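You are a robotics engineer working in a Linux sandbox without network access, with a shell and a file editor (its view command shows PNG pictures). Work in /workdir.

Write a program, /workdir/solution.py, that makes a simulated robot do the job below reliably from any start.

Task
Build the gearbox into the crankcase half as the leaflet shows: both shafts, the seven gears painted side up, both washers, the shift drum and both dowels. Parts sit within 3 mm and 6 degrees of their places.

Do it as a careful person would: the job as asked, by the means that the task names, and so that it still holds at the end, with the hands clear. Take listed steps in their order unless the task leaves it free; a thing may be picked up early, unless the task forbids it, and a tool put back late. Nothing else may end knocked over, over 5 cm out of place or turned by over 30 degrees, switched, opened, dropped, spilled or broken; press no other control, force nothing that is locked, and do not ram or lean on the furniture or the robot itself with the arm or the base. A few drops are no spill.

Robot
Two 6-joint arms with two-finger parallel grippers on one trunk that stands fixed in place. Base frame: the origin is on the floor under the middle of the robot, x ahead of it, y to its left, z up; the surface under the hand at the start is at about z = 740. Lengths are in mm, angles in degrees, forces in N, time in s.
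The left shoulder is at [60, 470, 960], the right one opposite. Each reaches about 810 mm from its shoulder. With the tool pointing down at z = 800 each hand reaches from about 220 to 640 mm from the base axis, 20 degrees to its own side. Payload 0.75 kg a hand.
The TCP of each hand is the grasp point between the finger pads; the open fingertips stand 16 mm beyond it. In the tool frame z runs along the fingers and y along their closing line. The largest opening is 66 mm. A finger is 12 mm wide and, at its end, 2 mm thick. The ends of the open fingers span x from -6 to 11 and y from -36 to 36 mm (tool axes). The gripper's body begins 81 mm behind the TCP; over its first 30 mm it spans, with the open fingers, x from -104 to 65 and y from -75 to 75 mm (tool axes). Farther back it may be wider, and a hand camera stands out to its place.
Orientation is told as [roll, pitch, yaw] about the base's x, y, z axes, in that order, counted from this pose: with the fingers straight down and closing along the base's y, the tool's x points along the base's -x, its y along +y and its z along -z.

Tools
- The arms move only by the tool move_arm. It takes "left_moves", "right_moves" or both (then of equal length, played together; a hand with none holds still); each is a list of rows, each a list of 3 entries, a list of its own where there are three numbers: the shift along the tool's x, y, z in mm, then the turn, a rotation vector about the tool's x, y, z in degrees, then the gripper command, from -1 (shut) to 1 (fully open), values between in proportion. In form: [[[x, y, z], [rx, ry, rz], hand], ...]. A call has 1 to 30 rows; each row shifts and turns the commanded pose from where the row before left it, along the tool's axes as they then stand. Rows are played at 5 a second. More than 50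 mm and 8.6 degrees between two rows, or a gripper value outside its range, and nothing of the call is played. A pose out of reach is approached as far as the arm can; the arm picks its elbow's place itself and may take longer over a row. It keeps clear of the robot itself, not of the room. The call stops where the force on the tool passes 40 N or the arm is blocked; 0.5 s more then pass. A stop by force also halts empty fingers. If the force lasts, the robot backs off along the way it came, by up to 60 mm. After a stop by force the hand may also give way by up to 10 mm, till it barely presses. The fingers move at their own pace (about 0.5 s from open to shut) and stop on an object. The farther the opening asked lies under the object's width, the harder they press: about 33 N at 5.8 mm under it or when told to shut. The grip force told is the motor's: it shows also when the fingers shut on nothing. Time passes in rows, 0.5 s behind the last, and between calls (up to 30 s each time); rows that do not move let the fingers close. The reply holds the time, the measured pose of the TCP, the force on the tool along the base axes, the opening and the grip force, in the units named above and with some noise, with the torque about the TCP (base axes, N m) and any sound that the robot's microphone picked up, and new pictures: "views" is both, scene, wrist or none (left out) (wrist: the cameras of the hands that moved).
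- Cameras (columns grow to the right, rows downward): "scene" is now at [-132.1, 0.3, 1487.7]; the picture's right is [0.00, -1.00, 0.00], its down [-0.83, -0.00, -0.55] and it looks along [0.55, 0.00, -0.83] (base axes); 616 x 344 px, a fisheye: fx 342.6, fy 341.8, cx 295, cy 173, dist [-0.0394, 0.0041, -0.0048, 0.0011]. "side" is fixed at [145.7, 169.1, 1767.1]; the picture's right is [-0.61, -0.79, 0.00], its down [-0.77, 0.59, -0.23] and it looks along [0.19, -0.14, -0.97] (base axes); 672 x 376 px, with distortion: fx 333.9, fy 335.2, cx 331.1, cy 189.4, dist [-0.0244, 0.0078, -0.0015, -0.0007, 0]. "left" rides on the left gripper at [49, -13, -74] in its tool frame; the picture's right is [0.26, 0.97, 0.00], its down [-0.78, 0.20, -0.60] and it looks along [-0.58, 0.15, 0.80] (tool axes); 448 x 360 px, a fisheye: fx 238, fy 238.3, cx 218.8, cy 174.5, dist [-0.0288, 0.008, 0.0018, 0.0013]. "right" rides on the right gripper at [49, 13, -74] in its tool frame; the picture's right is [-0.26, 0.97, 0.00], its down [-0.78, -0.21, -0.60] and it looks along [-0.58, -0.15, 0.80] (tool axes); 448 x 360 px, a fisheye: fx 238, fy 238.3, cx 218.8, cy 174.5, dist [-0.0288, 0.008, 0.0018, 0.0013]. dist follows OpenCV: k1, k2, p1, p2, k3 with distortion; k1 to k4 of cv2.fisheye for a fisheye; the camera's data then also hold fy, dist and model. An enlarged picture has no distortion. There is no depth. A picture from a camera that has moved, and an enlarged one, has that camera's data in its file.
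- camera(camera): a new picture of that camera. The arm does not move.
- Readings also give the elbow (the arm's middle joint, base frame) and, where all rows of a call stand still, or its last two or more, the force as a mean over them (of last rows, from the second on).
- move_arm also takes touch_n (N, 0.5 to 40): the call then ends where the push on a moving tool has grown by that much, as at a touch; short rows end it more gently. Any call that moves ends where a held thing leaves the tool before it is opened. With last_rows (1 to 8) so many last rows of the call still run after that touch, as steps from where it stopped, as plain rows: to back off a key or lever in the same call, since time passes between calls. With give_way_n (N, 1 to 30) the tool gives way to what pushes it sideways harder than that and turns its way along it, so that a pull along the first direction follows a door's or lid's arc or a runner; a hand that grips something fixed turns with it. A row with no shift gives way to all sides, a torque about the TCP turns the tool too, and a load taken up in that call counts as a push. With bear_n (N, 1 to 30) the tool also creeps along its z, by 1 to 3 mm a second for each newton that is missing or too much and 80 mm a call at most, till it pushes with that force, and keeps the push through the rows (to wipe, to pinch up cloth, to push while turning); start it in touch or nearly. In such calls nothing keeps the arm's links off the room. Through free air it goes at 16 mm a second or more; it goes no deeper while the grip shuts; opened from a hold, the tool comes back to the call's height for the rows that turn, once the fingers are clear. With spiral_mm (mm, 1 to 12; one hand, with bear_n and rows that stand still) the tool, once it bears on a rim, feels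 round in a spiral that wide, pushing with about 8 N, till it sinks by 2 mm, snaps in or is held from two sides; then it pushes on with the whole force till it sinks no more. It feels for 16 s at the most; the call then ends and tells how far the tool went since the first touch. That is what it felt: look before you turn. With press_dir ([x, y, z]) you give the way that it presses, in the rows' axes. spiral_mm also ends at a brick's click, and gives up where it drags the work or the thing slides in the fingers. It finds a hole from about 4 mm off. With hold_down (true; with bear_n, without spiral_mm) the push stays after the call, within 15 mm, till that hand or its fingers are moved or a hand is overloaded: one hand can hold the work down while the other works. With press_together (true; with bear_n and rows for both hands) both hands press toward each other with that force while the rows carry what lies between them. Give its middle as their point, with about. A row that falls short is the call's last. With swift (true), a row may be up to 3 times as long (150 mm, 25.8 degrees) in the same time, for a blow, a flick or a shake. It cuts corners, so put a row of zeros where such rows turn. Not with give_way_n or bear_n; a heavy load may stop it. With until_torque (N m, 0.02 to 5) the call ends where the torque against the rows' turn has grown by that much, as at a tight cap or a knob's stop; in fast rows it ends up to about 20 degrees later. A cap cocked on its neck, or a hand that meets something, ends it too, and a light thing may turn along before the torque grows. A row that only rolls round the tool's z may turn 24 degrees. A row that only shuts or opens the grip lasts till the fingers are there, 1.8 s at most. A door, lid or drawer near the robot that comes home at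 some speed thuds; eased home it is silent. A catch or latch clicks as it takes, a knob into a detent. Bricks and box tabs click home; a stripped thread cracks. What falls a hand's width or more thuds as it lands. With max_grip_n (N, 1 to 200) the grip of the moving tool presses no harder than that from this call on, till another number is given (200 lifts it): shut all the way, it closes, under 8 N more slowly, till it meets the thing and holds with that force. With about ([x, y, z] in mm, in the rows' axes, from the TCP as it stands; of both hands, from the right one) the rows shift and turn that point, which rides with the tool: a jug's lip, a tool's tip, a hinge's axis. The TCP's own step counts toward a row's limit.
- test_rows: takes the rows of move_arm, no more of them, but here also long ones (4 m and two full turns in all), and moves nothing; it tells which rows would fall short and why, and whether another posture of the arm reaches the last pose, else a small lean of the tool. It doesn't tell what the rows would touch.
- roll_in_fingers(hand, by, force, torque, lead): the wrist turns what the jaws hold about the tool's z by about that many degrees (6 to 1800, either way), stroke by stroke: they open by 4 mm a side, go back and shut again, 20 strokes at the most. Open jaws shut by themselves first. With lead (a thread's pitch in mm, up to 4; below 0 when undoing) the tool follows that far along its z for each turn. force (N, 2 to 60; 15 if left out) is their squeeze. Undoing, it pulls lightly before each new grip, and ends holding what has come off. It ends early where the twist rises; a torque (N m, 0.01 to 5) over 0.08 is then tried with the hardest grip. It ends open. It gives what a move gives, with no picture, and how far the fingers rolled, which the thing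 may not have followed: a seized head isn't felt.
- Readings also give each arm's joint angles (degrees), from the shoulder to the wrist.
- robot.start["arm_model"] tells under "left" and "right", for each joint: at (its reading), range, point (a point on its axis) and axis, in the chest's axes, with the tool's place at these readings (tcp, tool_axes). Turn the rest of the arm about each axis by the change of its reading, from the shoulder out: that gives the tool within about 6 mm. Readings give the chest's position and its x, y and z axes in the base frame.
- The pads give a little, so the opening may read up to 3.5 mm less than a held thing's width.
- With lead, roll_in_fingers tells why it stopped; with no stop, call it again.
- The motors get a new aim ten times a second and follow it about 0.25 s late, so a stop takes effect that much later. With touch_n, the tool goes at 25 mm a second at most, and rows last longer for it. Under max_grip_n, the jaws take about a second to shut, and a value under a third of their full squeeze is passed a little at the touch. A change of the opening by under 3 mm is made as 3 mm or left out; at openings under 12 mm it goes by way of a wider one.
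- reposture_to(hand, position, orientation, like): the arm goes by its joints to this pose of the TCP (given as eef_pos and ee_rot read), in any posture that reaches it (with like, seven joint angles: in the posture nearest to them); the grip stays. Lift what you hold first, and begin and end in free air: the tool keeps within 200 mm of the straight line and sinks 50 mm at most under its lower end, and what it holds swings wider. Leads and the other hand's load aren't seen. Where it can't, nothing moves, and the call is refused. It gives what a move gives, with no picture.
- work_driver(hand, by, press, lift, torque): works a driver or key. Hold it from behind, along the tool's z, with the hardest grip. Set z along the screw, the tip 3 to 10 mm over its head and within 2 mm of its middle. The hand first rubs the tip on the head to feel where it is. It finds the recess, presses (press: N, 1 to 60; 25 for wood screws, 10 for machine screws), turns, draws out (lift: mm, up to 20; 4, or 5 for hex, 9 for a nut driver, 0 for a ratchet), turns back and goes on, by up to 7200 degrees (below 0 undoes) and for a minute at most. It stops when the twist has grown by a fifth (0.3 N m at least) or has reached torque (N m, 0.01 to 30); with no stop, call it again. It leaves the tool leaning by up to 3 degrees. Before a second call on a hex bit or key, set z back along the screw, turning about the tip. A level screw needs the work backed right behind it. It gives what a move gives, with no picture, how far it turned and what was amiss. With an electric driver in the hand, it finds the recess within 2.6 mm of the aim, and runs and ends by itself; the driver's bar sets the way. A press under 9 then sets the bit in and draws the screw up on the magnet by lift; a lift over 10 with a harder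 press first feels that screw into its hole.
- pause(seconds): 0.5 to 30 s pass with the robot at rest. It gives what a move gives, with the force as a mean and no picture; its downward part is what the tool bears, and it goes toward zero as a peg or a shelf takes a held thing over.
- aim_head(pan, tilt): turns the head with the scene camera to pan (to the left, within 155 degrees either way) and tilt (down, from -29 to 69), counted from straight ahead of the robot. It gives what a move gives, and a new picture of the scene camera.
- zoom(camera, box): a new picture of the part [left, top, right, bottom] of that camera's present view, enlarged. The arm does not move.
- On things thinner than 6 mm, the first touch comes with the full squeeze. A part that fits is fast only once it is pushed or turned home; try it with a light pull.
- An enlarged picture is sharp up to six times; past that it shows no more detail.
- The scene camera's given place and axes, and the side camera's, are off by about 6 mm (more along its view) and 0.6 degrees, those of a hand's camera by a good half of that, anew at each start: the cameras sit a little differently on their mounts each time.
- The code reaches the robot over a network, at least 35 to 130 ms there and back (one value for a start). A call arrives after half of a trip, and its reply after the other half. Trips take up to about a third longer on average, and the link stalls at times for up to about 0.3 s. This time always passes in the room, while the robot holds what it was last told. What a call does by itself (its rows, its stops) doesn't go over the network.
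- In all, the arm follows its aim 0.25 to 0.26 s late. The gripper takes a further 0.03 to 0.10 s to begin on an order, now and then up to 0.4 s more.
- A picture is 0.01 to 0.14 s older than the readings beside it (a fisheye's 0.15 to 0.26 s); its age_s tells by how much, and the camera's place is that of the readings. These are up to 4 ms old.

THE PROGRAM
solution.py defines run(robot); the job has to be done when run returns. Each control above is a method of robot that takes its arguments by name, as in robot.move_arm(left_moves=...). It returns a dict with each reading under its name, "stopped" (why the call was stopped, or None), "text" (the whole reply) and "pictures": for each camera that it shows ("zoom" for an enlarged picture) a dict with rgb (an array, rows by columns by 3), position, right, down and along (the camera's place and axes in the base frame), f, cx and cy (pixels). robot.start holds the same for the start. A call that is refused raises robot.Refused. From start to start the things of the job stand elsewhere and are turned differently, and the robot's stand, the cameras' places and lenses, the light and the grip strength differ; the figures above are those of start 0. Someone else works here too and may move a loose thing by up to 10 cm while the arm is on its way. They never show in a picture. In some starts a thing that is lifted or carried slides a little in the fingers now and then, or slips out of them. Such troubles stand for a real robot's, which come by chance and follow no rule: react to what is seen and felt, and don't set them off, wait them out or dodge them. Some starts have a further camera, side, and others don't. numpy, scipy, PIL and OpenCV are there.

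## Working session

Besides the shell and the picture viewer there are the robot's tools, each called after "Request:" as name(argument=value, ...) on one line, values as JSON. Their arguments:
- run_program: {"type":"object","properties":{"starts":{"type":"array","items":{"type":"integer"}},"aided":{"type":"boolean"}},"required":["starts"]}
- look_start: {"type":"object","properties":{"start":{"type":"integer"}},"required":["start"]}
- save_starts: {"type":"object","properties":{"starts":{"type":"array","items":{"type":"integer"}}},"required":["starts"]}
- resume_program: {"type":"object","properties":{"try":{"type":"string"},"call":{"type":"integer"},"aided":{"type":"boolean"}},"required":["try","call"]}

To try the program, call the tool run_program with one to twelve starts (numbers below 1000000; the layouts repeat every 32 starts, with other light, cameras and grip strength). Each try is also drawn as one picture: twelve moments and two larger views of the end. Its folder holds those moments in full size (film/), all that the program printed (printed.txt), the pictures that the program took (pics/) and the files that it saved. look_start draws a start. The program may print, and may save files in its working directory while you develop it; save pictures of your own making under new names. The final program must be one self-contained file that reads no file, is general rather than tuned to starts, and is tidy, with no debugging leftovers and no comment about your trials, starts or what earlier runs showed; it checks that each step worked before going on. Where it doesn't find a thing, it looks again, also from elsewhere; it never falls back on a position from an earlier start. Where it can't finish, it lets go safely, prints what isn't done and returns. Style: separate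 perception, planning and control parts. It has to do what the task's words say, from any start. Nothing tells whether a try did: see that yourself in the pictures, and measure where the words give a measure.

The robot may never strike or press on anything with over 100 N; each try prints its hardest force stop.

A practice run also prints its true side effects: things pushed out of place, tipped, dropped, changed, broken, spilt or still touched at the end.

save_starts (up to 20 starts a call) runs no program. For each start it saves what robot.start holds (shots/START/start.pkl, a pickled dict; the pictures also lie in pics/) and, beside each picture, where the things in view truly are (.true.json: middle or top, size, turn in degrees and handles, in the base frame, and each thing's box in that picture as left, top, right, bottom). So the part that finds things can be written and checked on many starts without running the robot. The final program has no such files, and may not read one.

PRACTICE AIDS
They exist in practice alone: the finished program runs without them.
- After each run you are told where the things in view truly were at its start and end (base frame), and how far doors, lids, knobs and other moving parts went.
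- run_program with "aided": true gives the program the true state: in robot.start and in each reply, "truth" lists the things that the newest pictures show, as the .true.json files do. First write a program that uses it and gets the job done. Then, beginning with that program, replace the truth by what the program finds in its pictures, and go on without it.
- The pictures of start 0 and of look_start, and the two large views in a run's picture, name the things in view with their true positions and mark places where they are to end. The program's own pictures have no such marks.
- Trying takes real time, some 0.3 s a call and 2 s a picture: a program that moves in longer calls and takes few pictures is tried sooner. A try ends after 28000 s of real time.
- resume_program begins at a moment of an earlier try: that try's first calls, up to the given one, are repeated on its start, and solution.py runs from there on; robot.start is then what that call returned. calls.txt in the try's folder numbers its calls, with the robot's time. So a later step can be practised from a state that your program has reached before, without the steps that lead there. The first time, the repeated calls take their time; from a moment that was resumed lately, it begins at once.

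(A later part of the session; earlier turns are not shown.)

```bash
cd /workdir; cat src/00_head.py src/10_geometry.py src/20_models.py src/22_parts.py src/24_bench.py
```

```text
"""Builds the gearbox into the crankcase half, in the order of the leaflet.

The file has six parts: geometry, models, perception, planning, control and the job itself.
Lengths are in mm and angles in degrees. Unless a name says otherwise, places are given in the
bench frame: its origin lies under the main shaft's bearing, z is the height above the floor,
and the countershaft's bearing lies towards -y.
"""
import math
from dataclasses import dataclass

import cv2
import numpy as np
from scipy.ndimage import gaussian_filter1d
from scipy.spatial import ConvexHull
from scipy.spatial.transform import Rotation

# ======================================================================================
# Geometry
# ======================================================================================

UP = np.array([0.0, 0.0, 1.0])
RAD = np.pi / 180
norm = np.linalg.norm


def unit(v):
    return v / (norm(v, axis=-1, keepdims=True) + 1e-12)


def turn(vector):
    """Rotation matrix of a rotation vector in degrees."""
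    return cv2.Rodrigues(np.asarray(vector, float) * RAD)[0]


def turn_vector(R):
    return Rotation.from_matrix(R).as_rotvec(degrees=True)


def about_y(angle):
    c, s = math.cos(angle * RAD), math.sin(angle * RAD)
    return np.array([[c, 0, s], [0, 1, 0], [-s, 0, c]])


def about_z(angle):
    c, s = math.cos(angle * RAD), math.sin(angle * RAD)
    return np.array([[c, -s, 0], [s, c, 0], [0, 0, 1]])


def angle_between(a, b):
    return math.atan2(norm(np.cross(a, b)), np.dot(a, b)) / RAD


def swing(a, b):
    """The smallest rotation that takes the direction a to the direction b."""
    return turn(unit(np.cross(a, b) + [1e-10, 0, 0]) * angle_between(a, b))


def circle(count):
    """Unit vectors all round the z axis."""
    a = np.arange(count) * 2 * np.pi / count
    return np.column_stack([np.cos(a), np.sin(a), np.zeros(count)])


def grid(*axes):
    return np.stack(np.meshgrid(*axes, indexing="ij"), -1).reshape(-1, len(axes)).astype(float)


class Pose:
    """A place and an orientation. Small changes are 6-vectors in mm and degrees."""

    def __init__(self, p=(0, 0, 0), R=np.eye(3)):
        self.p, self.R = np.array(p, float), R

    def __matmul__(self, other):
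        return Pose(self.p + self.R @ other.p, self.R @ other.R)

    @property
    def axis(self):
        return self.R[:, 2]

    def inverse(self):
        return Pose(-self.p @ self.R, self.R.T)

    def apply(self, points):
        return np.asarray(points, float) @ self.R.T + self.p

    def local(self, points):
        return (np.asarray(points, float) - self.p) @ self.R

    def along(self, distance):
        return self.p + self.axis * distance

    def shifted(self, shift):
        return Pose(self.p + shift, self.R)

    def raised(self, height):
        return Pose(self.p + UP * height, self.R)

    def nudged(self, change):
        return Pose(self.p + change[:3], turn(change[3:]) @ self.R)

    def change_to(self, other):
        return np.concatenate([other.p - self.p, turn_vector(other.R @ self.R.T)])

    def towards(self, other, share):
        return self.nudged(self.change_to(other) * share)


FINGERS_DOWN = np.diag([-1.0, 1.0, -1.0])
SIDES = {"left": 1, "right": -1}
SHOULDER = np.array([60.0, 470.0, 960.0])
UPPER_ARM = np.array([59.55, 0.0, 300.0])
FOREARM = 300.0
WRIST_TO_TCP = 199.7
JOINT_LOW = np.array([-120.0, -60.0, 21.0, -150.0, 14.0, -168.0])
JOINT_HIGH = np.array([150.0, 66.0, 160.0, 150.0, 121.0, 168.0])


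def shoulder(hand):
    return SHOULDER * [1, SIDES[hand], 1]


def forward(hand, q):
    """The tool's pose at these joint angles, with each joint's axis and pivot (base frame)."""
    s = SIDES[hand]
    waist = about_z(-s * q[0])
    upper = waist @ about_y(q[1])
    fore = upper @ about_y(q[2])
    rolled = fore @ about_z(-s * q[3])
    bent = rolled @ about_y(q[4])
    root = shoulder(hand)
    elbow = root + upper @ UPPER_ARM
    wrist = elbow + fore[:, 2] * FOREARM
    tool = Pose(wrist + bent[:, 2] * WRIST_TO_TCP, bent @ about_z(-s * q[5]))
    axes = [-s * UP, waist[:, 1], waist[:, 1], -s * fore[:, 2], rolled[:, 1], -s * bent[:, 2]]
    return tool, np.array(axes), np.array([root, root, elbow, elbow, wrist, wrist])


def inverse(hand, tool):
    """Joint angles (elbow up) for a tool pose in the base frame; None if it is too far."""
    s = SIDES[hand]
    x, y, z = tool.along(-WRIST_TO_TCP) - shoulder(hand)
    reach, upper = math.hypot(x, y), math.hypot(UPPER_ARM[0], UPPER_ARM[2])
    cosine = (reach**2 + z**2 - upper**2 - FOREARM**2) / (2 * upper * FOREARM)
    if abs(cosine) > 1:
        return None
    bend = math.acos(cosine)
    rise = math.atan2(reach, z) - math.atan2(FOREARM * math.sin(bend), upper + FOREARM * cosine)
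    crank, azimuth = math.atan2(UPPER_ARM[0], UPPER_ARM[2]), math.atan2(y, x)
    M = (about_z(azimuth / RAD) @ about_y((rise + bend) / RAD)).T @ tool.R
    return np.degrees([-s * azimuth, rise - crank, bend + crank, -s * math.atan2(M[1, 2], M[0, 2]),
                       math.acos(max(-1, min(1, M[2, 2]))), -s * math.atan2(M[2, 1], -M[2, 0])])


def within_limits(q, margin=0.0):
    return q is not None and bool(((q > JOINT_LOW + margin) & (q < JOINT_HIGH - margin)).all())


def tool_turn(heading, tilt):
    """Fingers down, hand camera behind them as seen along the heading, then tilted forward.

    The closing line of the fingers stays level."""
    return about_z(heading) @ about_y(-tilt) @ FINGERS_DOWN


# ======================================================================================
# Models: the crankcase, the bench round it, the parts and the gripper
# ======================================================================================

BRIGHTER = np.ones(3) / math.sqrt(3)
ANY_CONTRAST = np.zeros(3)


class Edges:
    """Points on the edges of a thing. The colour changes by `contrast` towards `across`."""

    def __init__(self, points, tangents, across, contrast):
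        self.points, self.tangents, self.across = points, tangents, across
        self.contrast = np.broadcast_to(contrast, points.shape)

    def __len__(self):
        return len(self.points)

    def __getitem__(self, keep):
        return Edges(self.points[keep], self.tangents[keep], self.across[keep], self.contrast[keep])

    def placed(self, pose):
        return Edges(pose.apply(self.points), self.tangents @ pose.R.T, self.across @ pose.R.T,
                     self.contrast)

    @staticmethod
    def join(pieces):
        return Edges(*(np.vstack([getattr(piece, name) for piece in pieces])
                       for name in ("points", "tangents", "across", "contrast")))

    @staticmethod
    def ring(centre, radius, contrast, count):
        """A level circle whose outside differs from its inside by `contrast`."""
        out = circle(count)
        return Edges(np.array(centre) + out * radius, np.cross(UP, out), out, contrast)

    @staticmethod
    def line(start, end, across, contrast, count):
        share = (np.arange(count)[:, None] + 0.5) / count
        ones = np.ones((count, 1))
        return Edges(start + (end - start) * share, unit(end - start) * ones, across * ones, contrast)


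MAT_Z, BOARD_Z, BEARING_Z, RIM_Z, RACK_Z = 740.0, 759.0, 781.7, 802.2, 760.2
MAIN_BEARING, COUNTER_BEARING, DRUM_BEARING = (0.0, 0.0), (0.0, -38.8), (38.04, -78.05)
BIG_BEARING = (0.04, 64.13)
DOWEL_BOSSES = [(-61.16, 104.1), (-68.2, -111.11)]
LUGS = [(12.02, 132.38), (66.14, 88.16), (75.22, 16.02), (80.03, -54.04), (19.96, -118.19),
        (-73.24, 41.05), (-76.18, -39.0)]
RIM_WIDTH = 6.51
RIM = np.array([
    (14.9, 124.0), (19.4, 122.5), (31.6, 117.0), (42.9, 108.1), (53.9, 93.7), (59.8, 78.8),
    (62.2, 59.6), (67.6, 7.0), (71.3, -76.3), (71.1, -85.5), (66.7, -94.5), (63.1, -99.4),
    (56.0, -106.5), (47.0, -109.1), (38.5, -109.9), (-40.9, -109.7), (-48.3, -108.9),
    (-54.1, -105.7), (-59.3, -101.6), (-63.3, -96.1), (-67.3, -89.1), (-67.4, -81.5),
    (-65.5, 25.0), (-61.8, 61.9), (-59.4, 79.7), (-53.5, 93.6), (-43.4, 107.5), (-30.9, 117.4),
    (-17.5, 123.1), (-13.1, 124.2), (1.4, 125.9)])


def case_edges():
    """The edges of the crankcase by which a camera finds its own place."""
    pieces = []
    for centre, outer, inner in [(MAIN_BEARING, 15.43, 10.29), (COUNTER_BEARING, 15.43, 10.29),
                                 (DRUM_BEARING, 13.93, 8.71)]:
        pieces += [Edges.ring((*centre, BEARING_Z), outer, BRIGHTER, 24),
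                   Edges.ring((*centre, BEARING_Z), inner, -BRIGHTER, 16)]
    pieces.append(Edges.ring((*BIG_BEARING, 784.9), 12.67, BRIGHTER, 16))
    for centres, z, outer, inner in [(LUGS, 802.04, 6.34, 2.69), (DOWEL_BOSSES, 801.7, 10.04, 5.32)]:
        for centre in centres:
            ring = Edges.ring((*centre, z), outer, -BRIGHTER, 20)
            depth = [cv2.pointPolygonTest(RIM.astype(np.float32), tuple(p[:2]), True) for p in ring.points]
            pieces += [ring[np.array(depth) < -RIM_WIDTH - 1], Edges.ring((*centre, z), inner, BRIGHTER, 10)]
    eyes = np.array(LUGS + DOWEL_BOSSES)
    corners = np.column_stack([RIM, np.full(len(RIM), RIM_Z)])
    for start, end in zip(corners, np.roll(corners, -1, 0)):
        out, count = np.cross(UP, unit(end - start)), max(1, round(norm(end - start) / 6))
        for line in (Edges.line(start, end, out, BRIGHTER, count),
                     Edges.line(start + out * RIM_WIDTH, end + out * RIM_WIDTH, out, -BRIGHTER, count)):
            pieces.append(line[norm(line.points[:, None, :2] - eyes, axis=2).min(1) > 11])
    return Edges.join(pieces)


CASE_EDGES = case_edges()
CASE_MIDDLE = np.array([0.0, 5.0, 795.0])


class Shape:
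    """A turned part. In its own frame z runs along the axis, up from the end that goes in first.

    profile: (z, outer radius) pairs. rings: (z, radius, contrast outwards, side) of the circles
    that show on it, where side is 1 or -1 if only the half towards or away from the eye is sharp.
    flanks: (z from, z to, radius) of the stretches whose outline shows. grips: (z, width)."""

    def __init__(self, profile, bore, rings, flanks, grips):
        self.heights, self.radii = np.array(profile, float).T
        self.bore, self.rings, self.flanks, self.grips = bore, rings, flanks, grips
        self.length, self.radius = self.heights[-1], self.radii.max()
        self.middle = UP * self.length / 2
        self.skin = self.surface(1.0)
        self.hull = self.surface(4.0)

    def surface(self, spacing):
        outline = [(0, 0), *zip(self.heights, self.radii), (self.length, 0)]
        points = []
        for a, b in zip(outline, outline[1:]):
            for z, radius in np.linspace(a, b, int(math.dist(a, b) / spacing) + 2):
                points.append(circle(int(2 * np.pi * radius / spacing) + 1) * radius + UP * z)
        return np.vstack(points)

    def contains(self, points, margin):
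        z, radius = points[..., 2], np.hypot(points[..., 0], points[..., 1])
        return ((z > -margin) & (z < self.length + margin) & (radius > self.bore - margin)
                & (radius < np.interp(z, self.heights, self.radii) + margin))

    def hides(self, points, eye, margin):
        """Which points this part keeps from the eye; all in the part's own frame."""
        rays, size = unit(eye - points), math.hypot(self.radius, self.length / 2) + 2
        nearest = ((self.middle - points) * rays).sum(1)
        close = norm(points + rays * nearest[:, None] - self.middle, axis=1) < size
        steps = nearest[close, None] + np.arange(-size, size, 0.8)
        inside = self.contains(points[close, None] + rays[close, None] * steps[..., None], margin)
        close[close] = (inside & (steps > 0.5)).any(1)
        return close

    def edges(self, eye):
        """The edges that show from this place in the part's own frame."""
        towards, distance = unit(eye * [1, 1, 0] + [1e-9, 0, 0]), max(math.hypot(*eye[:2]), 1e-6)
        pieces = []
        for z, radius, contrast, side in self.rings:
            ring = Edges.ring((0, 0, z), radius, contrast, int(24 + 1.5 * radius))
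            facing = unit((eye - ring.points) * [1, 1, 0])
            pieces.append(ring[side * (ring.across * facing).sum(1) > -0.1])
        for low, high, radius in self.flanks:
            if distance > 1.5 * radius:
                for sign in (1, -1):
                    out = about_z(sign * math.acos(radius / distance) / RAD) @ towards
                    pieces.append(Edges.line(out * radius + UP * low, out * radius + UP * high, out,
                                             ANY_CONTRAST, int((high - low) / 2) + 2))
        edges = Edges.join(pieces)
        return edges[~self.hides(edges.points, eye, -0.35)]


def gear(diameter, paint):
    """paint is the colour of the hub; the white gear's hub has no painted ring round it."""
    teeth, paint = diameter / 2, np.array(paint, float)
    tint = unit(paint - paint.mean())
    if np.ptp(paint) < 30:
        rings = [(15, 8.78, BRIGHTER, 1), (15, 11.6, -BRIGHTER, 0), (12, 8.78, BRIGHTER, -1)]
    else:
        rings = [(15, 8.78, unit(paint), 1), (12, 14.6, -tint, 0), (12, 8.78, unit(paint), -1)]
    shape = Shape([(0, teeth), (11.9, teeth), (12, 11.8), (15, 11.8)], 8.78, rings, [], [(6.5, diameter)])
    shape.paint = paint
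    return shape


BRASS = unit(np.array([0.8, 0.6, -1.0]))
GEARS = {"red": gear(56, (190, 40, 30)), "yellow": gear(49, (215, 185, 30)),
         "green": gear(42, (35, 135, 50)), "blue": gear(36, (45, 100, 205)),
         "white": gear(27, (200, 200, 200)), "orange": gear(34, (215, 115, 30)),
         "purple": gear(41, (120, 55, 160))}
MAIN_SHAFT = Shape(
    [(0, 6), (1.5, 7.5), (15.9, 7.5), (16, 10.3), (33, 10.3), (33.1, 8.5), (87, 8.5), (89, 7.5),
     (116.5, 7.5), (118, 6)], 0,
    [(118, 5.95, ANY_CONTRAST, 1), (116.4, 7.55, ANY_CONTRAST, 0), (112, 7.6, BRIGHTER, 1),
     (100, 7.65, -BRIGHTER, 1), (32.5, 10.2, ANY_CONTRAST, 1)],
    [(36, 85, 8.45), (91, 116, 7.6), (2, 15, 7.5)], [(68, 17), (97, 15)])
COUNTERSHAFT = Shape(
    [(0, 6), (1.5, 7.5), (15.9, 7.5), (16, 12.5), (18, 12.5), (18.1, 8.5), (87, 8.5), (89, 7.5),
     (100.5, 7.5), (102, 6)], 0,
    [(102, 5.95, ANY_CONTRAST, 1), (100.4, 7.55, ANY_CONTRAST, -1), (99.5, 7.6, -BRIGHTER, 1),
     (92, 7.65, BRIGHTER, 1), (18, 12.3, ANY_CONTRAST, 0)],
    [(21, 85, 8.45), (91, 99, 7.6), (2, 15, 7.5)], [(68, 17)])
WASHER = Shape([(0, 13.65), (2, 13.65)], 9.15, [(2, 13.62, -BRASS, 0), (2, 9.16, BRASS, 0)], [], [(1, 27.3)])
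DOWEL = Shape([(0, 4.5), (0.5, 4.95), (19.5, 4.95), (20, 4.5)], 3.95,
              [(20, 3.95, BRIGHTER, 0), (0.4, 4.9, ANY_CONTRAST, 1)], [(1, 19, 4.95)], [(17, 9.9)])
DRUM = Shape([(0, 5), (1, 6), (13.9, 6), (14, 17.5), (73, 17.5), (74, 16.8), (74.1, 9), (90.3, 9), (91, 8.3)], 0,
             [(91, 8.3, ANY_CONTRAST, 0), (73.5, 17.2, ANY_CONTRAST, 0), (14.3, 17.4, ANY_CONTRAST, 1)],
             [(16, 72, 17.5), (76, 90, 9), (1, 13, 6)], [(57, 35)])


class Part:
    """A part of the gearbox, where it belongs and where it was last seen.

    It meets its seat at the height `mouth`. Gears and washers go on the part `carrier`."""

    def __init__(self, name, shape, place, seat, mouth, carrier=None):
        self.name, self.shape, self.carrier = name, shape, carrier
        self.seat, self.mouth = Pose((*place, seat)), mouth
        self.pose = None
        self.fitted = False

    def hides(self, points, eye):
        if self.pose is None:
            return np.zeros(len(points), bool)
        return self.shape.hides(self.pose.local(points), self.pose.local(eye), 1.0)


def gearbox():
    """All parts in the order of the leaflet."""
    foot = BEARING_Z - 16
    main = Part("main shaft", MAIN_SHAFT, MAIN_BEARING, foot, BEARING_Z)
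    counter = Part("countershaft", COUNTERSHAFT, COUNTER_BEARING, foot, BEARING_Z)

    def threaded(name, shape, shaft, height):
        return Part(name, shape, shaft.seat.p[:2], foot + height, foot + shaft.shape.length, shaft)

    stacks = [(counter, 18, ("red", "yellow", "green", "blue")), (main, 33, ("white", "orange", "purple"))]
    return [main, counter,
            *(threaded(f"{colour} gear", GEARS[colour], shaft, lowest + 15 * k)
              for shaft, lowest, colours in stacks for k, colour in enumerate(colours)),
            threaded("countershaft's washer", WASHER, counter, 78),
            threaded("main shaft's washer", WASHER, main, 78),
            Part("left dowel", DOWEL, DOWEL_BOSSES[0], RIM_Z - 10.2, RIM_Z),
            Part("right dowel", DOWEL, DOWEL_BOSSES[1], RIM_Z - 10.2, RIM_Z),
            Part("shift drum", DRUM, DRUM_BEARING, BEARING_Z - 14, BEARING_Z)]


OPEN = 66.0
FINGERTIP = 15.0
PINCH = np.array([2.5, 0.0, 10.0])


class Block:
    """A convex piece of the gripper between two rectangles, each (z, x from, x to, y from, y to)."""

    def __init__(self, near, far, spacing):
        near, far = np.array(near, float), np.array(far, float)
        corners = [(x, y, r[0]) for r in (near, far) for x in r[1:3] for y in r[3:5]]
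        self.planes = np.unique(ConvexHull(corners).equations.round(6), axis=0)
        points, layers = [], np.linspace(near, far, int(abs(far[0] - near[0]) / spacing) + 2)
        for k, (z, *sides) in enumerate(layers):
            xs, ys = (np.linspace(a, b, int((b - a) / spacing) + 2) for a, b in (sides[:2], sides[2:]))
            layer = grid(xs, ys, [z])
            rim = np.isin(layer[:, 0], sides[:2]) | np.isin(layer[:, 1], sides[2:])
            points.append(layer[rim | (k == 0)])
        self.points = np.vstack(points)

    def hides(self, points, eye, margin):
        start = points @ self.planes[:, :3].T + self.planes[:, 3] - margin
        end = self.planes[:, :3] @ eye + self.planes[:, 3] - margin
        crossing = start / (start - end + 1e-12)
        enter = np.where(start > 0, np.where(end > 0, 2, crossing), 0).max(1)
        leave = np.where((start <= 0) & (end > 0), crossing, 1).min(1)
        return enter < leave


FINGER = [Block((FINGERTIP, -2.5, 8, 0, 2), (-5, -11, 12.5, 0, 11), 2.0),
          Block((-5, -11, 12.5, 0, 11), (-42, -27, 21, 0, 27), 4.0),
          Block((-44, -29, 28, 0, 30), (-81, -29, 28, 0, 32), 8.0)]
HOUSING = [Block((-81, -32, 32, -75, 75), (-115, -32, 32, -75, 75), 9.0),
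           Block((-72, 35, 65, -28, 28), (-111, 30, 65, -28, 28), 9.0),
           Block((-85, -104, -55, -25, 25), (-140, -104, -30, -25, 25), 9.0),
           Block((-115, -40, 40, -40, 40), (-230, -40, 40, -40, 40), 14.0)]
FINGER_POINTS = np.vstack([block.points for block in FINGER])
HOUSING_POINTS = np.vstack([block.points for block in HOUSING])


def gripper_points(width):
    """Points all over the gripper, in the tool's frame, at this opening."""
    finger = FINGER_POINTS + [0, width / 2, 0]
    return np.vstack([finger, finger * [1, -1, 1], HOUSING_POINTS])


@dataclass
class Fingers:
    """The fingers, as something that stands in the camera's way."""
    tool: Pose
    width: float

    def hides(self, points, eye):
        hidden = np.zeros(len(points), bool)
        for sign in (1, -1):
            local, seen_from = (self.tool.local(p) * [1, sign, 1] - [0, self.width / 2, 0] for p in (points, eye))
            for block in FINGER:
                hidden |= block.hides(local, seen_from, 0.8)
        return hidden


FURNITURE = [  # x from, x to, y from, y to, top
    (-85, 86, -128, 143, BOARD_Z),  # the board under the crankcase
    (-43, 113, -257, -161, RACK_Z),  # the shafts' rack
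    (-91, -59, -257, -161, 750.4),  # the dowels' rack
    (-158, -110, -186.6, -181, 747), (-158, -110, -236.6, -231, 747),  # the washers' rails
    (-24, 205, -900, -300, 753), (10, 195, -900, -328, 790),  # the wiring board and what is on it
    (-175, -35, -900, -352, 753),  # its leads
    (222, 420, -900, -352, 1000)]  # its card
SHAFT_HOLES = [(85.0, -188.8), (35.0, -238.8)]
MAT = (-213, 400, -760, 298)
CASE_FLOOR_Z = 781.0
PLATFORM = (-400, 182, -720, 720, 835)  # the robot's own, in the base frame


class Relief:
    """The height of everything over the bench, on a grid."""
    STEP = 1.25
    CORNER = np.array([-480.0, -900.0])
    CELLS = (760, 1280)
    MARGINS = (0, 1.5, 3, 6, 10, 18)

    def __init__(self, heights):
        self.heights = heights
        self.grown = {0: heights}

    @classmethod
    def of_bench(cls, base):
        """The fixed things. base is the robot's base frame in the bench frame."""
        relief = cls(np.full(cls.CELLS, MAT_Z, np.float32))
        for *sides, top in FURNITURE:
            relief.fill(rectangle(*sides), top)
        relief.fill(base.apply(rectangle(*PLATFORM[:4])), PLATFORM[4])
        rim = np.column_stack([RIM, np.zeros(len(RIM))])
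        outward = np.cross(UP, unit(np.roll(rim, -1, 0) - np.roll(rim, 1, 0)))
        relief.fill(rim + outward * RIM_WIDTH, RIM_Z)
        relief.fill(rim, CASE_FLOOR_Z)
        for centres, radius, top in [(LUGS, 6.3, RIM_Z), (DOWEL_BOSSES, 10, RIM_Z), ([BIG_BEARING], 32, 785)]:
            for centre in centres:
                relief.fill(circle(24) * radius + (*centre, 0), top)
        return relief

    def fill(self, corners, top):
        cells = (corners[:, :2] - self.CORNER) / self.STEP
        cv2.fillPoly(self.heights, [np.round(cells[:, ::-1] * 16).astype(np.int32)], float(top), shift=4)

    def cells(self, points):
        index = np.round((points[..., :2] - self.CORNER) / self.STEP).astype(int)
        return tuple(np.clip(index[..., k], 0, self.CELLS[k] - 1) for k in (0, 1))

    def with_parts(self, parts):
        heights = self.heights.copy()
        for part in parts:
            if part.pose is not None:
                skin = part.pose.apply(part.shape.skin)
                np.maximum.at(heights, self.cells(skin), skin[:, 2])
        return Relief(heights)

    def height(self, points, margin=0):
        """The greatest height within the margin of each point."""
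        if margin not in self.grown:
            size = 2 * round(margin / self.STEP) + 1
            self.grown[margin] = cv2.dilate(self.heights, cv2.getStructuringElement(cv2.MORPH_ELLIPSE, (size, size)))
        return self.grown[margin][self.cells(points)]

    def clearance(self, points, wariness=1.0):
        """The widest margin that all these points keep; -1 if one of them touches.

        wariness is the share of the margin that each point has to keep downwards as well."""
        kept = -1
        for margin in self.MARGINS:
            if (points[..., 2] - wariness * margin < self.height(points, margin) - 0.3).any():
                break
            kept = margin
        return kept

    def hides(self, points, eye):
        march = points[:, None] + unit(eye - points)[:, None] * np.arange(4.0, 100.0, 3.0)[:, None]
        return (march[..., 2] < self.height(march) - 2).any(1)


def rectangle(x_from, x_to, y_from, y_to):
    return np.array([(x_from, y_from, 0), (x_to, y_from, 0), (x_to, y_to, 0), (x_from, y_to, 0)], float)
```

```bash
cd /workdir; cat src/30_perception.py src/32_partfit.py src/40_planning.py
```

```text
# ======================================================================================
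# Perception
# ======================================================================================

def sample(image, pixels):
    """The image's values at these (column, row) places, interpolated."""
    flat = pixels.reshape(-1, 2).astype(np.float32)
    padded = np.vstack([flat, np.zeros((-len(flat) % 1024, 2), np.float32)]).reshape(-1, 1024, 2)
    values = cv2.remap(image, padded, None, cv2.INTER_LINEAR, borderMode=cv2.BORDER_CONSTANT)
    return values.reshape((-1,) + image.shape[2:])[:len(flat)].reshape(pixels.shape[:-1] + image.shape[2:])


def stated_pose(picture):
    """The camera's pose in the base frame, as the robot states it."""
    u, _, vt = np.linalg.svd(np.column_stack([picture["right"], picture["down"], picture["along"]]))
    return Pose(picture["position"], u @ vt)


class View:
    """A picture, plain (fisheye) or enlarged (no distortion), and the pose it was taken from."""

    def __init__(self, picture, pose, blockers=()):
        self.rgb = picture["rgb"].astype(np.float32)
        self.rgb *= 170 / max(np.percentile(self.rgb[::4, ::4].mean(2), 97), 90)
        self.pose = pose
        self.blockers = list(blockers)
        self.focal = np.array([picture["f"], picture.get("fy", picture["f"])])
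        self.centre = np.array([picture["cx"], picture["cy"]])
        self.fisheye = picture["dist"] if picture.get("model") == "fisheye" else None
        self.size = np.array(self.rgb.shape[1::-1])
        self.slopes = {}

    def stretch(self, angle):
        return np.polyval([*self.fisheye[::-1], 1], angle * angle)

    def pixels(self, local):
        """Where points in the camera's own frame appear."""
        if self.fisheye is None:
            return local[..., :2] / np.maximum(local[..., 2:], 1e-3) * self.focal + self.centre
        off_axis = np.hypot(local[..., 0], local[..., 1]) + 1e-9
        angle = np.arctan2(off_axis, local[..., 2])
        return local[..., :2] * (angle * self.stretch(angle) / off_axis)[..., None] * self.focal + self.centre

    def project(self, points):
        return self.pixels(self.pose.local(points))

    def rays(self, pixels):
        flat = (np.asarray(pixels, float) - self.centre) / self.focal
        if self.fisheye is None:
            return unit(np.concatenate([flat, np.ones_like(flat[..., :1])], -1)) @ self.pose.R.T
        angle = bent = norm(flat, axis=-1, keepdims=True)
        for _ in range(8):
            angle = bent / self.stretch(angle)
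        return np.concatenate([unit(flat) * np.sin(angle), np.cos(angle)], -1) @ self.pose.R.T

    def on_level(self, pixels, z):
        rays = self.rays(pixels)
        return self.pose.p + rays * ((z - self.pose.p[2]) / rays[..., 2])[..., None]

    def framed(self, points, border=4):
        local = self.pose.local(points)
        pixels = self.pixels(local)
        inside = ((pixels > border) & (pixels < self.size - 1 - border)).all(-1)
        return inside & (local[..., 2] > 0.55 * norm(local, axis=-1))

    def sees(self, points):
        seen = self.framed(points)
        for blocker in self.blockers:
            seen[seen] = ~blocker.hides(points[seen], self.pose.p)
        return seen

    def scale(self, point):
        """Pixels a millimetre at this point."""
        return self.focal[0] / norm(point - self.pose.p)

    def normals(self, edges):
        """Where the edge points appear, and the direction across each edge in the picture."""
        pixels = self.project(edges.points)
        tangent = self.project(edges.points + edges.tangents * 0.1) - pixels
        across = self.project(edges.points + edges.across * 0.1) - pixels
        normal = unit(tangent[:, ::-1] * [-1, 1])
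        return pixels, normal * np.where((normal * across).sum(1) < 0, -1, 1)[:, None]

    def edge_offsets(self, pixels, normal, contrast, reach):
        """How far along its normal each edge lies from where it is expected, and whether it shows."""
        steps = np.arange(-reach - 1.5, reach + 1.6, 0.5)
        line = pixels[:, None] + normal[:, None] * steps[:, None]
        sideways = (normal[:, ::-1] * [-1, 1])[:, None]
        colours = sum(sample(self.rgb, line + sideways * k) for k in (-1, 0, 1)) / 3
        slope = gaussian_filter1d(colours, 1.3, axis=1, order=1) * 2 / math.sqrt(3)
        strength = np.where(contrast.any(1)[:, None], (slope * contrast[:, None]).sum(2), norm(slope, axis=2))
        inner = strength[:, 1:-1]
        peaks = (inner > strength[:, :-2]) & (inner >= strength[:, 2:])
        merit = np.where(peaks, np.minimum(inner, 20) * np.exp(-0.7 * (steps[1:-1] / reach) ** 2), 0)
        best, rows = merit.argmax(1) + 1, np.arange(len(pixels))
        before, top, after = (strength[rows, best + k] for k in (-1, 0, 1))
        offsets = steps[best] + 0.25 * (before - after) / np.minimum(before - 2 * top + after, -1e-6)
        return offsets, (merit.max(1) > 0) & (top > 3.5) & (np.abs(offsets) <= reach)

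    def agreement(self, pixels, normal, contrast, blur):
        """From 0 to 1, how well the picture shows edges with these normals at these places."""
        if blur not in self.slopes:
            smooth = cv2.GaussianBlur(self.rgb, (0, 0), blur)
            slopes = [cv2.Sobel(smooth, cv2.CV_32F, dx, 1 - dx) for dx in (1, 0)]
            total = np.sqrt(sum(s * s for s in slopes).sum(2, keepdims=True)) + 90 / blur
            self.slopes[blur] = [s / total for s in slopes]
        slope = sum(sample(s, pixels) * normal[..., k:k + 1] for k, s in enumerate(self.slopes[blur]))
        signed = np.maximum((slope * contrast).sum(-1), 0)
        return np.where(contrast.any(-1), signed, norm(slope, axis=-1)) ** 2


@dataclass
class Fit:
    """A pose that was fitted to pictures, and how many of the expected edge points agree."""
    pose: Pose
    information: np.ndarray
    matched: int
    expected: int

    @property
    def share(self):
        return self.matched / (self.expected + 8)


def stiffness(*spreads):
    return np.diag(1 / np.square(np.array(spreads, float)))


def align(views, outline, guess, prior, reaches):
    """Moves a thing from the guessed pose till its edges meet those in the pictures.

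    outline(view, pose) gives the thing's edges that the view can see. prior is the information
    matrix of the guess, and reaches are the search widths of the rounds, in pixels."""
    pose, information, matched, expected = guess, np.zeros((6, 6)), 0, 0
    for reach in reaches:
        rows, misses, expected = [np.zeros((0, 6))], [np.zeros(0)], 0
        for view in views:
            edges = outline(view, pose)
            if len(edges) < 3:
                continue
            coarseness = np.clip(view.scale(pose.p if norm(pose.p - view.pose.p) > 1 else CASE_MIDDLE) / 2.5, 1, 2)
            pixels, normal = view.normals(edges)
            offsets, found = view.edge_offsets(pixels, normal, edges.contrast, reach * coarseness)
            gain = np.column_stack([((view.project(edges.points + step) - pixels) * normal).sum(1) / 0.05
                                    for step in np.eye(3) * 0.05])
            rows.append(np.hstack([gain, np.cross(edges.points - pose.p, gain) * RAD])[found] / coarseness)
            misses.append(offsets[found] / coarseness)
            expected += len(edges)
        rows, misses = np.vstack(rows), np.concatenate(misses)
        change, pull = np.zeros(6), prior @ pose.change_to(guess)
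        for width in (0.8, 0.6, 0.4, 0.4, 0.4):
            weights = 2.5 / (1 + ((misses - rows @ change) / (reach * width)) ** 2) ** 2
            information = rows.T @ (rows * weights[:, None])
            change = np.linalg.solve(information + prior, rows.T @ (weights * misses) + pull)
        pose = pose.nudged(change)
        matched = int((np.abs(misses - rows @ change) < 0.8).sum())
    return Fit(pose, information, matched, expected)


def distinct_best(scores, places, spacing, count):
    """Indices of the best scores whose places lie at least `spacing` apart."""
    chosen, scores = [], np.array(scores, float)
    while len(chosen) < count and np.isfinite(scores.max()):
        chosen.append(scores.argmax())
        scores[norm(places - places[chosen[-1]], axis=1) < spacing] = -np.inf
    return chosen


def locate_camera(views, prior, reaches=(5, 3, 2, 2)):
    """The true pose of the camera that took these views, from the crankcase's edges in them."""
    camera = views[0].pose
    edges = Edges.join([CASE_EDGES])
    seen = {id(view): edges[view.sees(edges.points)].placed(Pose(-camera.p)) for view in views}
    fit = align(views, lambda view, pose: seen[id(view)].placed(pose), Pose(camera.p), prior, reaches)
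    fit.pose = Pose(camera.p) @ fit.pose.inverse() @ camera
    return fit


def search_camera(view, prior):
    """Like locate_camera, for a camera that may be turned by several degrees."""
    camera = view.pose
    edges = CASE_EDGES[view.sees(CASE_EDGES.points)][::2]
    if len(edges) < 20:
        return Fit(camera, np.zeros((6, 6)), 0, 0)
    turns = grid(np.arange(-8, 8.1, 0.8), np.arange(-8, 8.1, 0.8), np.arange(-8, 8.1, 2))
    matrices = Rotation.from_rotvec(turns, degrees=True).as_matrix()
    pixels = view.pixels(camera.local(edges.points) @ matrices)
    scores = view.agreement(pixels, view.normals(edges)[1], edges.contrast, 1.5).sum(1)
    fits = []
    for k in distinct_best(scores, turns[:, :2], 1.5, 4):
        view.pose = Pose(camera.p, camera.R @ matrices[k])
        for reaches in ((8, 6, 4), (4, 3, 2, 2)):
            fit = locate_camera([view], prior, reaches)
            view.pose = fit.pose
        fits.append(fit)
    view.pose = camera
    return max(fits, key=lambda fit: fit.matched)


def find_case(view):
    """The bench frame in the base frame, from a view whose pose is given in the base frame."""
    step, camera = 2.5, view.pose
    xs, ys = np.arange(150, 900, step), np.arange(-600, 600, step)
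    pixels = view.project(grid(xs, ys, [RIM_Z])).reshape(len(xs), len(ys), 2)
    plan = cv2.GaussianBlur(sample(view.rgb.mean(2), pixels), (0, 0), 1.2)
    slopes = np.stack([cv2.Sobel(plan, cv2.CV_32F, k, 1 - k) for k in (0, 1)])
    slopes /= norm(slopes, axis=0) + 40
    rim = CASE_EDGES[CASE_EDGES.points[:, 2] > RIM_Z - 1]
    scores, places = [], []
    for yaw in range(0, 360, 4):
        edges = rim.placed(Pose(R=about_z(yaw)))
        kernels = np.zeros((2, 121, 121), np.float32)
        i, j = np.round(edges.points[:, :2] / step).astype(int).T + 60
        kernels[:, i, j] = (edges.across[:, :2] * np.sign(edges.contrast[:, :1])).T
        score = sum(cv2.filter2D(s, -1, k, borderType=cv2.BORDER_CONSTANT) for s, k in zip(slopes, kernels))
        i, j = np.unravel_index(score.argmax(), score.shape)
        scores.append(score[i, j])
        places.append((xs[i], ys[j], yaw))
    fits = []
    for k in distinct_best(scores, np.array(places), 6, 6):
        guess = Pose((*places[k][:2], 0), about_z(places[k][2]))
        fits.append(align([view], lambda v, pose: CASE_EDGES.placed(pose), guess,
                          stiffness(30, 30, 0.01, 0.001, 0.001, 5), (4, 3, 2, 1.5, 1.5)))
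    return max(fits, key=lambda fit: fit.matched)


class ArmModel:
    """Where an arm's tool and camera truly are for given joint readings.

    It learns 17 numbers from pictures of the crankcase: the joints' offsets, the place and lean
    of the arm's foot, and the camera's seat on the gripper."""
    PRIOR = stiffness(*[2.5] * 6, 15, 15, 4, 0.3, 0.3, 4, 4, 4, 0.4, 0.4, 0.4)
    SCATTER = np.array([0.35, 0.35, 0.35, 0.08, 0.08, 0.08])

    def __init__(self, hand, base, mount):
        self.hand, self.stated_mount = hand, mount
        self.stated_foot = base @ Pose(shoulder(hand))
        self.sightings = []
        self.covariance = np.linalg.inv(self.PRIOR)
        self.adopt(np.zeros(17))

    def adopt(self, numbers):
        self.numbers, self.offsets = numbers, numbers[:6]
        self.foot = self.stated_foot.nudged(np.append(numbers[6:11], 0))
        self.base = self.foot @ Pose(-shoulder(self.hand))
        self.mount = self.stated_mount.nudged(numbers[11:])

    def tool(self, q):
        return self.base @ forward(self.hand, q + self.offsets)[0]

    def camera(self, q):
        return self.tool(q) @ self.mount

    def joints(self, tool):
        q = inverse(self.hand, self.base.inverse() @ tool)
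        return None if q is None else q - self.offsets

    def jacobian(self, q, point):
        """How a point that rides with the tool moves and turns for a degree of each joint."""
        _, axes, pivots = forward(self.hand, q + self.offsets)
        axes = axes @ self.base.R.T
        return np.hstack([np.cross(axes, point - self.base.apply(pivots)) * RAD, axes]).T

    def sensitivity(self, q):
        tool = self.tool(q)
        eye = tool.apply(self.mount.p)
        level = np.eye(3)[:2]
        lean = np.hstack([np.cross(level, eye - self.foot.p) * RAD, level]).T
        return np.hstack([self.jacobian(q, eye), np.eye(6)[:, :3], lean, np.kron(np.eye(2), tool.R)])

    def doubt(self, q):
        """Covariance of the camera's predicted pose."""
        H = self.sensitivity(q)
        return H @ self.covariance @ H.T + np.diag(self.SCATTER**2) * 4

    def learn(self, q, fit):
        """Takes in a sighting. Those from postures near the newest one count most."""
        self.sightings.append((q, fit))
        weights = []
        for q_then, seen in self.sightings:
            scatter = np.diag((self.SCATTER * min(1, 0.2 + np.abs(q_then - q).max() / 12)) ** 2)
            weights.append(np.linalg.solve(np.eye(6) + seen.information @ scatter, seen.information))
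        for _ in range(3 if len(self.sightings) < 12 else 1):
            normal, pull = self.PRIOR.copy(), -self.PRIOR @ self.numbers
            for (q_then, seen), weight in zip(self.sightings, weights):
                H, miss = self.sensitivity(q_then), self.camera(q_then).change_to(seen.pose)
                if len(self.sightings) >= 12 and q_then is not q:
                    weight = weight / (1 + miss @ weight @ miss / 60)
                normal += H.T @ weight @ H
                pull += H.T @ weight @ miss
            self.covariance = np.linalg.inv(normal)
            self.adopt(self.numbers + self.covariance @ pull)


def visible_edges(shape, view, pose):
    edges = shape.edges(pose.local(view.pose.p)).placed(pose)
    return edges[view.sees(edges.points)]


def part_prior(pose, pivot, axes, shifts, tilts):
    """Information about a part's pose: spreads along and about these axes, round a pivot."""
    lever = pivot - pose.p
    carry = np.eye(6)
    carry[:3, 3:] = np.cross(np.eye(3), lever).T * RAD
    own = np.kron(np.eye(2), axes.T) @ carry
    spin = np.concatenate([np.zeros(3), pose.axis])
    return own.T @ stiffness(*shifts, *tilts) @ own + np.outer(spin, spin) * 4


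def fit_part(views, shape, guess, prior, reaches=(4, 3, 2, 1.5, 1.5)):
    return align(views, lambda view, pose: visible_edges(shape, view, pose), guess, prior, reaches)


def likely_poses(view, shape, poses, spacing, count):
    """Those of these poses, which must differ little as seen from the camera, that look best."""
    centre = poses[len(poses) // 2]
    edges = shape.edges(centre.local(view.pose.p))
    normal = view.normals(edges.placed(centre))[1]
    places, turns = np.array([pose.p for pose in poses]), np.array([pose.R for pose in poses])
    points = edges.points @ turns.transpose(0, 2, 1) + places[:, None]
    blur = float(np.clip(round(view.scale(centre.p) * spacing * 0.7), 1, 6))
    seen = view.sees(centre.apply(edges.points))
    scores = (view.agreement(view.project(points), normal, edges.contrast, blur) * seen).sum(1)
    ends = np.hstack([places, places + turns[:, :, 2] * shape.length])
    return [poses[k] for k in distinct_best(scores, ends, 3 * spacing, count)]


def measure_resting(views, shape, guess, span, tilt=0.3, lift=0.5):
    """The pose of a part that rests within `span` of the guess, at about its height and tilt."""
    spacing = max(0.7, span / 16)
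    shifts = np.arange(-round(span / spacing), round(span / spacing) + 1) * spacing
    poses = [guess.shifted(shift) for shift in grid(shifts, shifts, [0])]
    fits = []
    for pose in likely_poses(views[0], shape, poses, spacing, 3):
        prior = part_prior(pose, pose.apply(shape.middle), np.eye(3), (5, 5, lift), (tilt, tilt, 5))
        fits.append(fit_part(views, shape, pose, prior))
    return max(fits, key=lambda fit: fit.share)


def measure_held(views, shape, tool, guess, slack):
    """The pose of a part between the fingers. It may have slid along them or turned in them."""
    pinch, lever = tool.apply(PINCH), max(shape.length / 2, shape.radius)
    steps = np.linspace(-1, 1, 11)
    changes = grid(steps * slack, [0], steps * slack, [0], steps * min(slack / lever / RAD, 5 * slack), [0])
    grip = Pose(pinch, tool.R)
    held = grip.inverse() @ guess
    poses = [grip @ Pose(change[:3], about_y(change[4])) @ held for change in changes]
    fits = []
    for pose in [guess] + likely_poses(views[0], shape, poses, slack / 5, 3):
        prior = part_prior(pose, pinch, tool.R, (2, 0.6, 2), (0.5, 3, 0.5))
        fits.append(fit_part(views, shape, pose, prior))
    return max(fits, key=lambda fit: fit.share + 0.05 * (fit is fits[0]))


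# ======================================================================================
# Planning
# ======================================================================================

HOVER = 40.0
PARKED = np.array([-15.0, -28.0, 120.0, 0.0, 88.0, 0.0])
TILTS = (0, 7, -7, 14, -14, 20, -20, 26, -26, 32, -32, 38, 44, -40, 50, -48, 56, -56)


@dataclass
class Stance:
    """A pose of the tool at a part, the opening to come or go with, and how bad it is."""
    tool: Pose
    opening: float
    cost: float


def in_hand(height, tilt):
    """A part's pose in the tool's frame, pinched at this height with the tool at this tilt to it."""
    R = tool_turn(0, tilt).T
    return Pose(PINCH - R[:, 2] * height, R)


def tip_depth(tilt):
    """How far the lowest corner of a fingertip lies under the pinch."""
    return (FINGERTIP - PINCH[2]) * math.cos(tilt * RAD) + 5.3 * abs(math.sin(tilt * RAD))


def grasps(shape):
    """Ways to hold a part: its pose in the tool's frame, its width there, and a cost."""
    for tilt in TILTS:
        for rank, (height, width) in enumerate(shape.grips):
            held = in_hand(max(height, tip_depth(tilt) + (0.0 if shape is WASHER else 1.2)), tilt)
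            if shape is WASHER:
                held = held.shifted([np.clip(tilt / 5, -3, 3), 0, 0])
            if not shape.contains(held.local(HOUSING_POINTS), 6).any():
                touchy = 14 if shape is WASHER else 24 if shape.bore else 40
                yield held, width, (tilt / touchy) ** 2 + 0.2 * rank


def gripper_clearance(relief, tool, width):
    points = gripper_points(width)
    return relief.clearance(tool.apply(points), np.clip((FINGERTIP - 6 - points[:, 2]) / 40, 0, 1))


def strain(q):
    """A cost that grows towards the joints' limits."""
    room = np.minimum(q - JOINT_LOW, JOINT_HIGH - q)
    return float((np.maximum(0, 1 - room / 14) ** 2).sum() * 0.6 + (q[3] / 90) ** 2 + (q[5] / 300) ** 2)


CROWDING = {0: 6.0, 1.5: 2.0, 3: 0.8, 6: 0.25, 10: 0.08, 18: 0.0}


def best_stance(model, relief, pose, held, width, rise, gaps):
    """The best way for an arm to be at a part that has this pose and is held like this.

    The tool must also reach `rise` higher. gaps are the openings to try, on each side."""
    level = np.cross(UP, pose.axis)
    if norm(level) > 0.05:
        across = pose.R.T @ level
        pose = pose @ Pose(R=about_z(math.atan2(across[1], across[0]) / RAD))
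    options = []
    for spin in range(0, 360, 10):
        tool = pose @ Pose(R=about_z(spin)) @ held.inverse()
        roll = abs(tool.R[2, 1])
        if tool.axis[2] > -0.45 or roll > 0.35:
            continue
        postures = [model.joints(tool.raised(height)) for height in (0, rise)]
        if all(within_limits(q) for q in postures):
            options.append((max(map(strain, postures)) + 8 * roll, spin, tool))
    best = None
    for cost, _, tool in sorted(options):
        if best and cost >= best.cost:
            break
        for rank, gap in enumerate(gaps):
            opening = min(OPEN, width + 2 * gap)
            total = cost + 0.4 * rank + CROWDING.get(gripper_clearance(relief, tool, opening), np.inf)
            if total < (best.cost if best else np.inf):
                best = Stance(tool, opening, total)
    return best


def pick_stance(model, relief, part, held, width):
    top = part.pose.apply(part.shape.hull)[:, 2].max() - part.pose.apply(held.local(PINCH))[2]
    return best_stance(model, relief, part.pose, held, width, max(top, 0) + HOVER, (7, 3.5))


def seat_stance(model, relief, part, held, width):
    """Like best_stance at the part's seat; a gear or washer may be let go of on the way down."""
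    best, depth = None, part.mouth - part.seat.p[2]
    for drop in (0, 4, 10, 20, 35, 50) if part.carrier else (0,):
        if drop > max(0, depth - 12) or (best and best.cost <= drop / 20):
            break
        stance = best_stance(model, relief, part.seat.raised(drop), held, width, depth - drop + HOVER, (3,))
        if stance and (not best or stance.cost + drop / 20 < best.cost):
            best = Stance(stance.tool, stance.opening, stance.cost + drop / 20)
    return best


def straight(model, start, end, step=20.0):
    """Postures along a straight line of the tool, without the first; None if one is out of reach."""
    change = start.change_to(end)
    count = int(max(norm(change[:3]) / step, norm(change[3:]) / 5)) + 1
    postures = [model.joints(start.towards(end, (k + 1) / count)) for k in range(count)]
    return postures if all(within_limits(q, -4) for q in postures) else None


def lifted(model, tool, level):
    """The tool's pose at a height of at least `level`, drawn in as far as reach demands."""
    inward = unit((model.foot.p - tool.p) * [1, 1, 0])
    for retreat in range(0, 130, 10):
        pose = tool.raised(max(0, level - tool.p[2])).shifted(inward * retreat)
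        if within_limits(model.joints(pose), -4):
            return pose
    return None


def route(model, relief, q_start, q_end, points):
    """Postures that take the tool up, across and down, clear of everything; None if there are none.

    points are those of the gripper and of what it holds, in the tool's frame."""
    start, end = model.tool(q_start), model.tool(q_end)
    for level in np.arange(min(start.p[2], end.p[2]), 1100, 12):
        high_start, high_end = lifted(model, start, level), lifted(model, end, level)
        if high_start is None or high_end is None:
            continue
        up, down = straight(model, start, high_start, 30), straight(model, end, high_end, 30)
        if up is None or down is None:
            continue
        count = int(np.abs((down[-1] - up[-1]) * [1, 1, 1, 0.4, 0.4, 0.25]).max() / 1.5) + 2
        across = np.linspace(up[-1], down[-1], count)
        if all((placed[:, 2] - 18 > relief.height(placed, 18)).all()
               for placed in (model.tool(q).apply(points) for q in across)):
            return up + down[::-1] + [q_end]
    return None


def survey_posture(model, relief, q_now):
    """The posture near at hand from which a picture of the crankcase tells most about the arm."""
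    rng, best = np.random.default_rng(len(model.sightings)), (-np.inf, None)
    points = gripper_points(OPEN)[::7]
    for _ in range(500):
        target = CASE_MIDDLE + rng.uniform(-35, 35, 3) * [1, 1, 0]
        gaze = unit(rng.uniform(-0.75, 0.75, 3) * [1, 1, 0] - UP)
        R = swing(-UP, gaze) @ about_z(rng.uniform(0, 360)) @ FINGERS_DOWN @ about_y(15)
        tool = Pose(target - gaze * rng.uniform(200, 300) - R @ model.mount.p, R)
        q = model.joints(tool)
        if not within_limits(q, 5) or abs(q[3]) > 70 or tool.p[2] < 925:
            continue
        placed = tool.apply(points)
        if (placed[:, 2] - 45 < relief.height(placed, 18)).any():
            continue
        H = model.sensitivity(q) / model.SCATTER[:, None]
        gain = np.linalg.slogdet(np.eye(6) + H @ model.covariance @ H.T)[1] - np.abs(q - q_now).max() / 200
        best = max(best, (gain, q), key=lambda option: option[0])
    return best[1]
```

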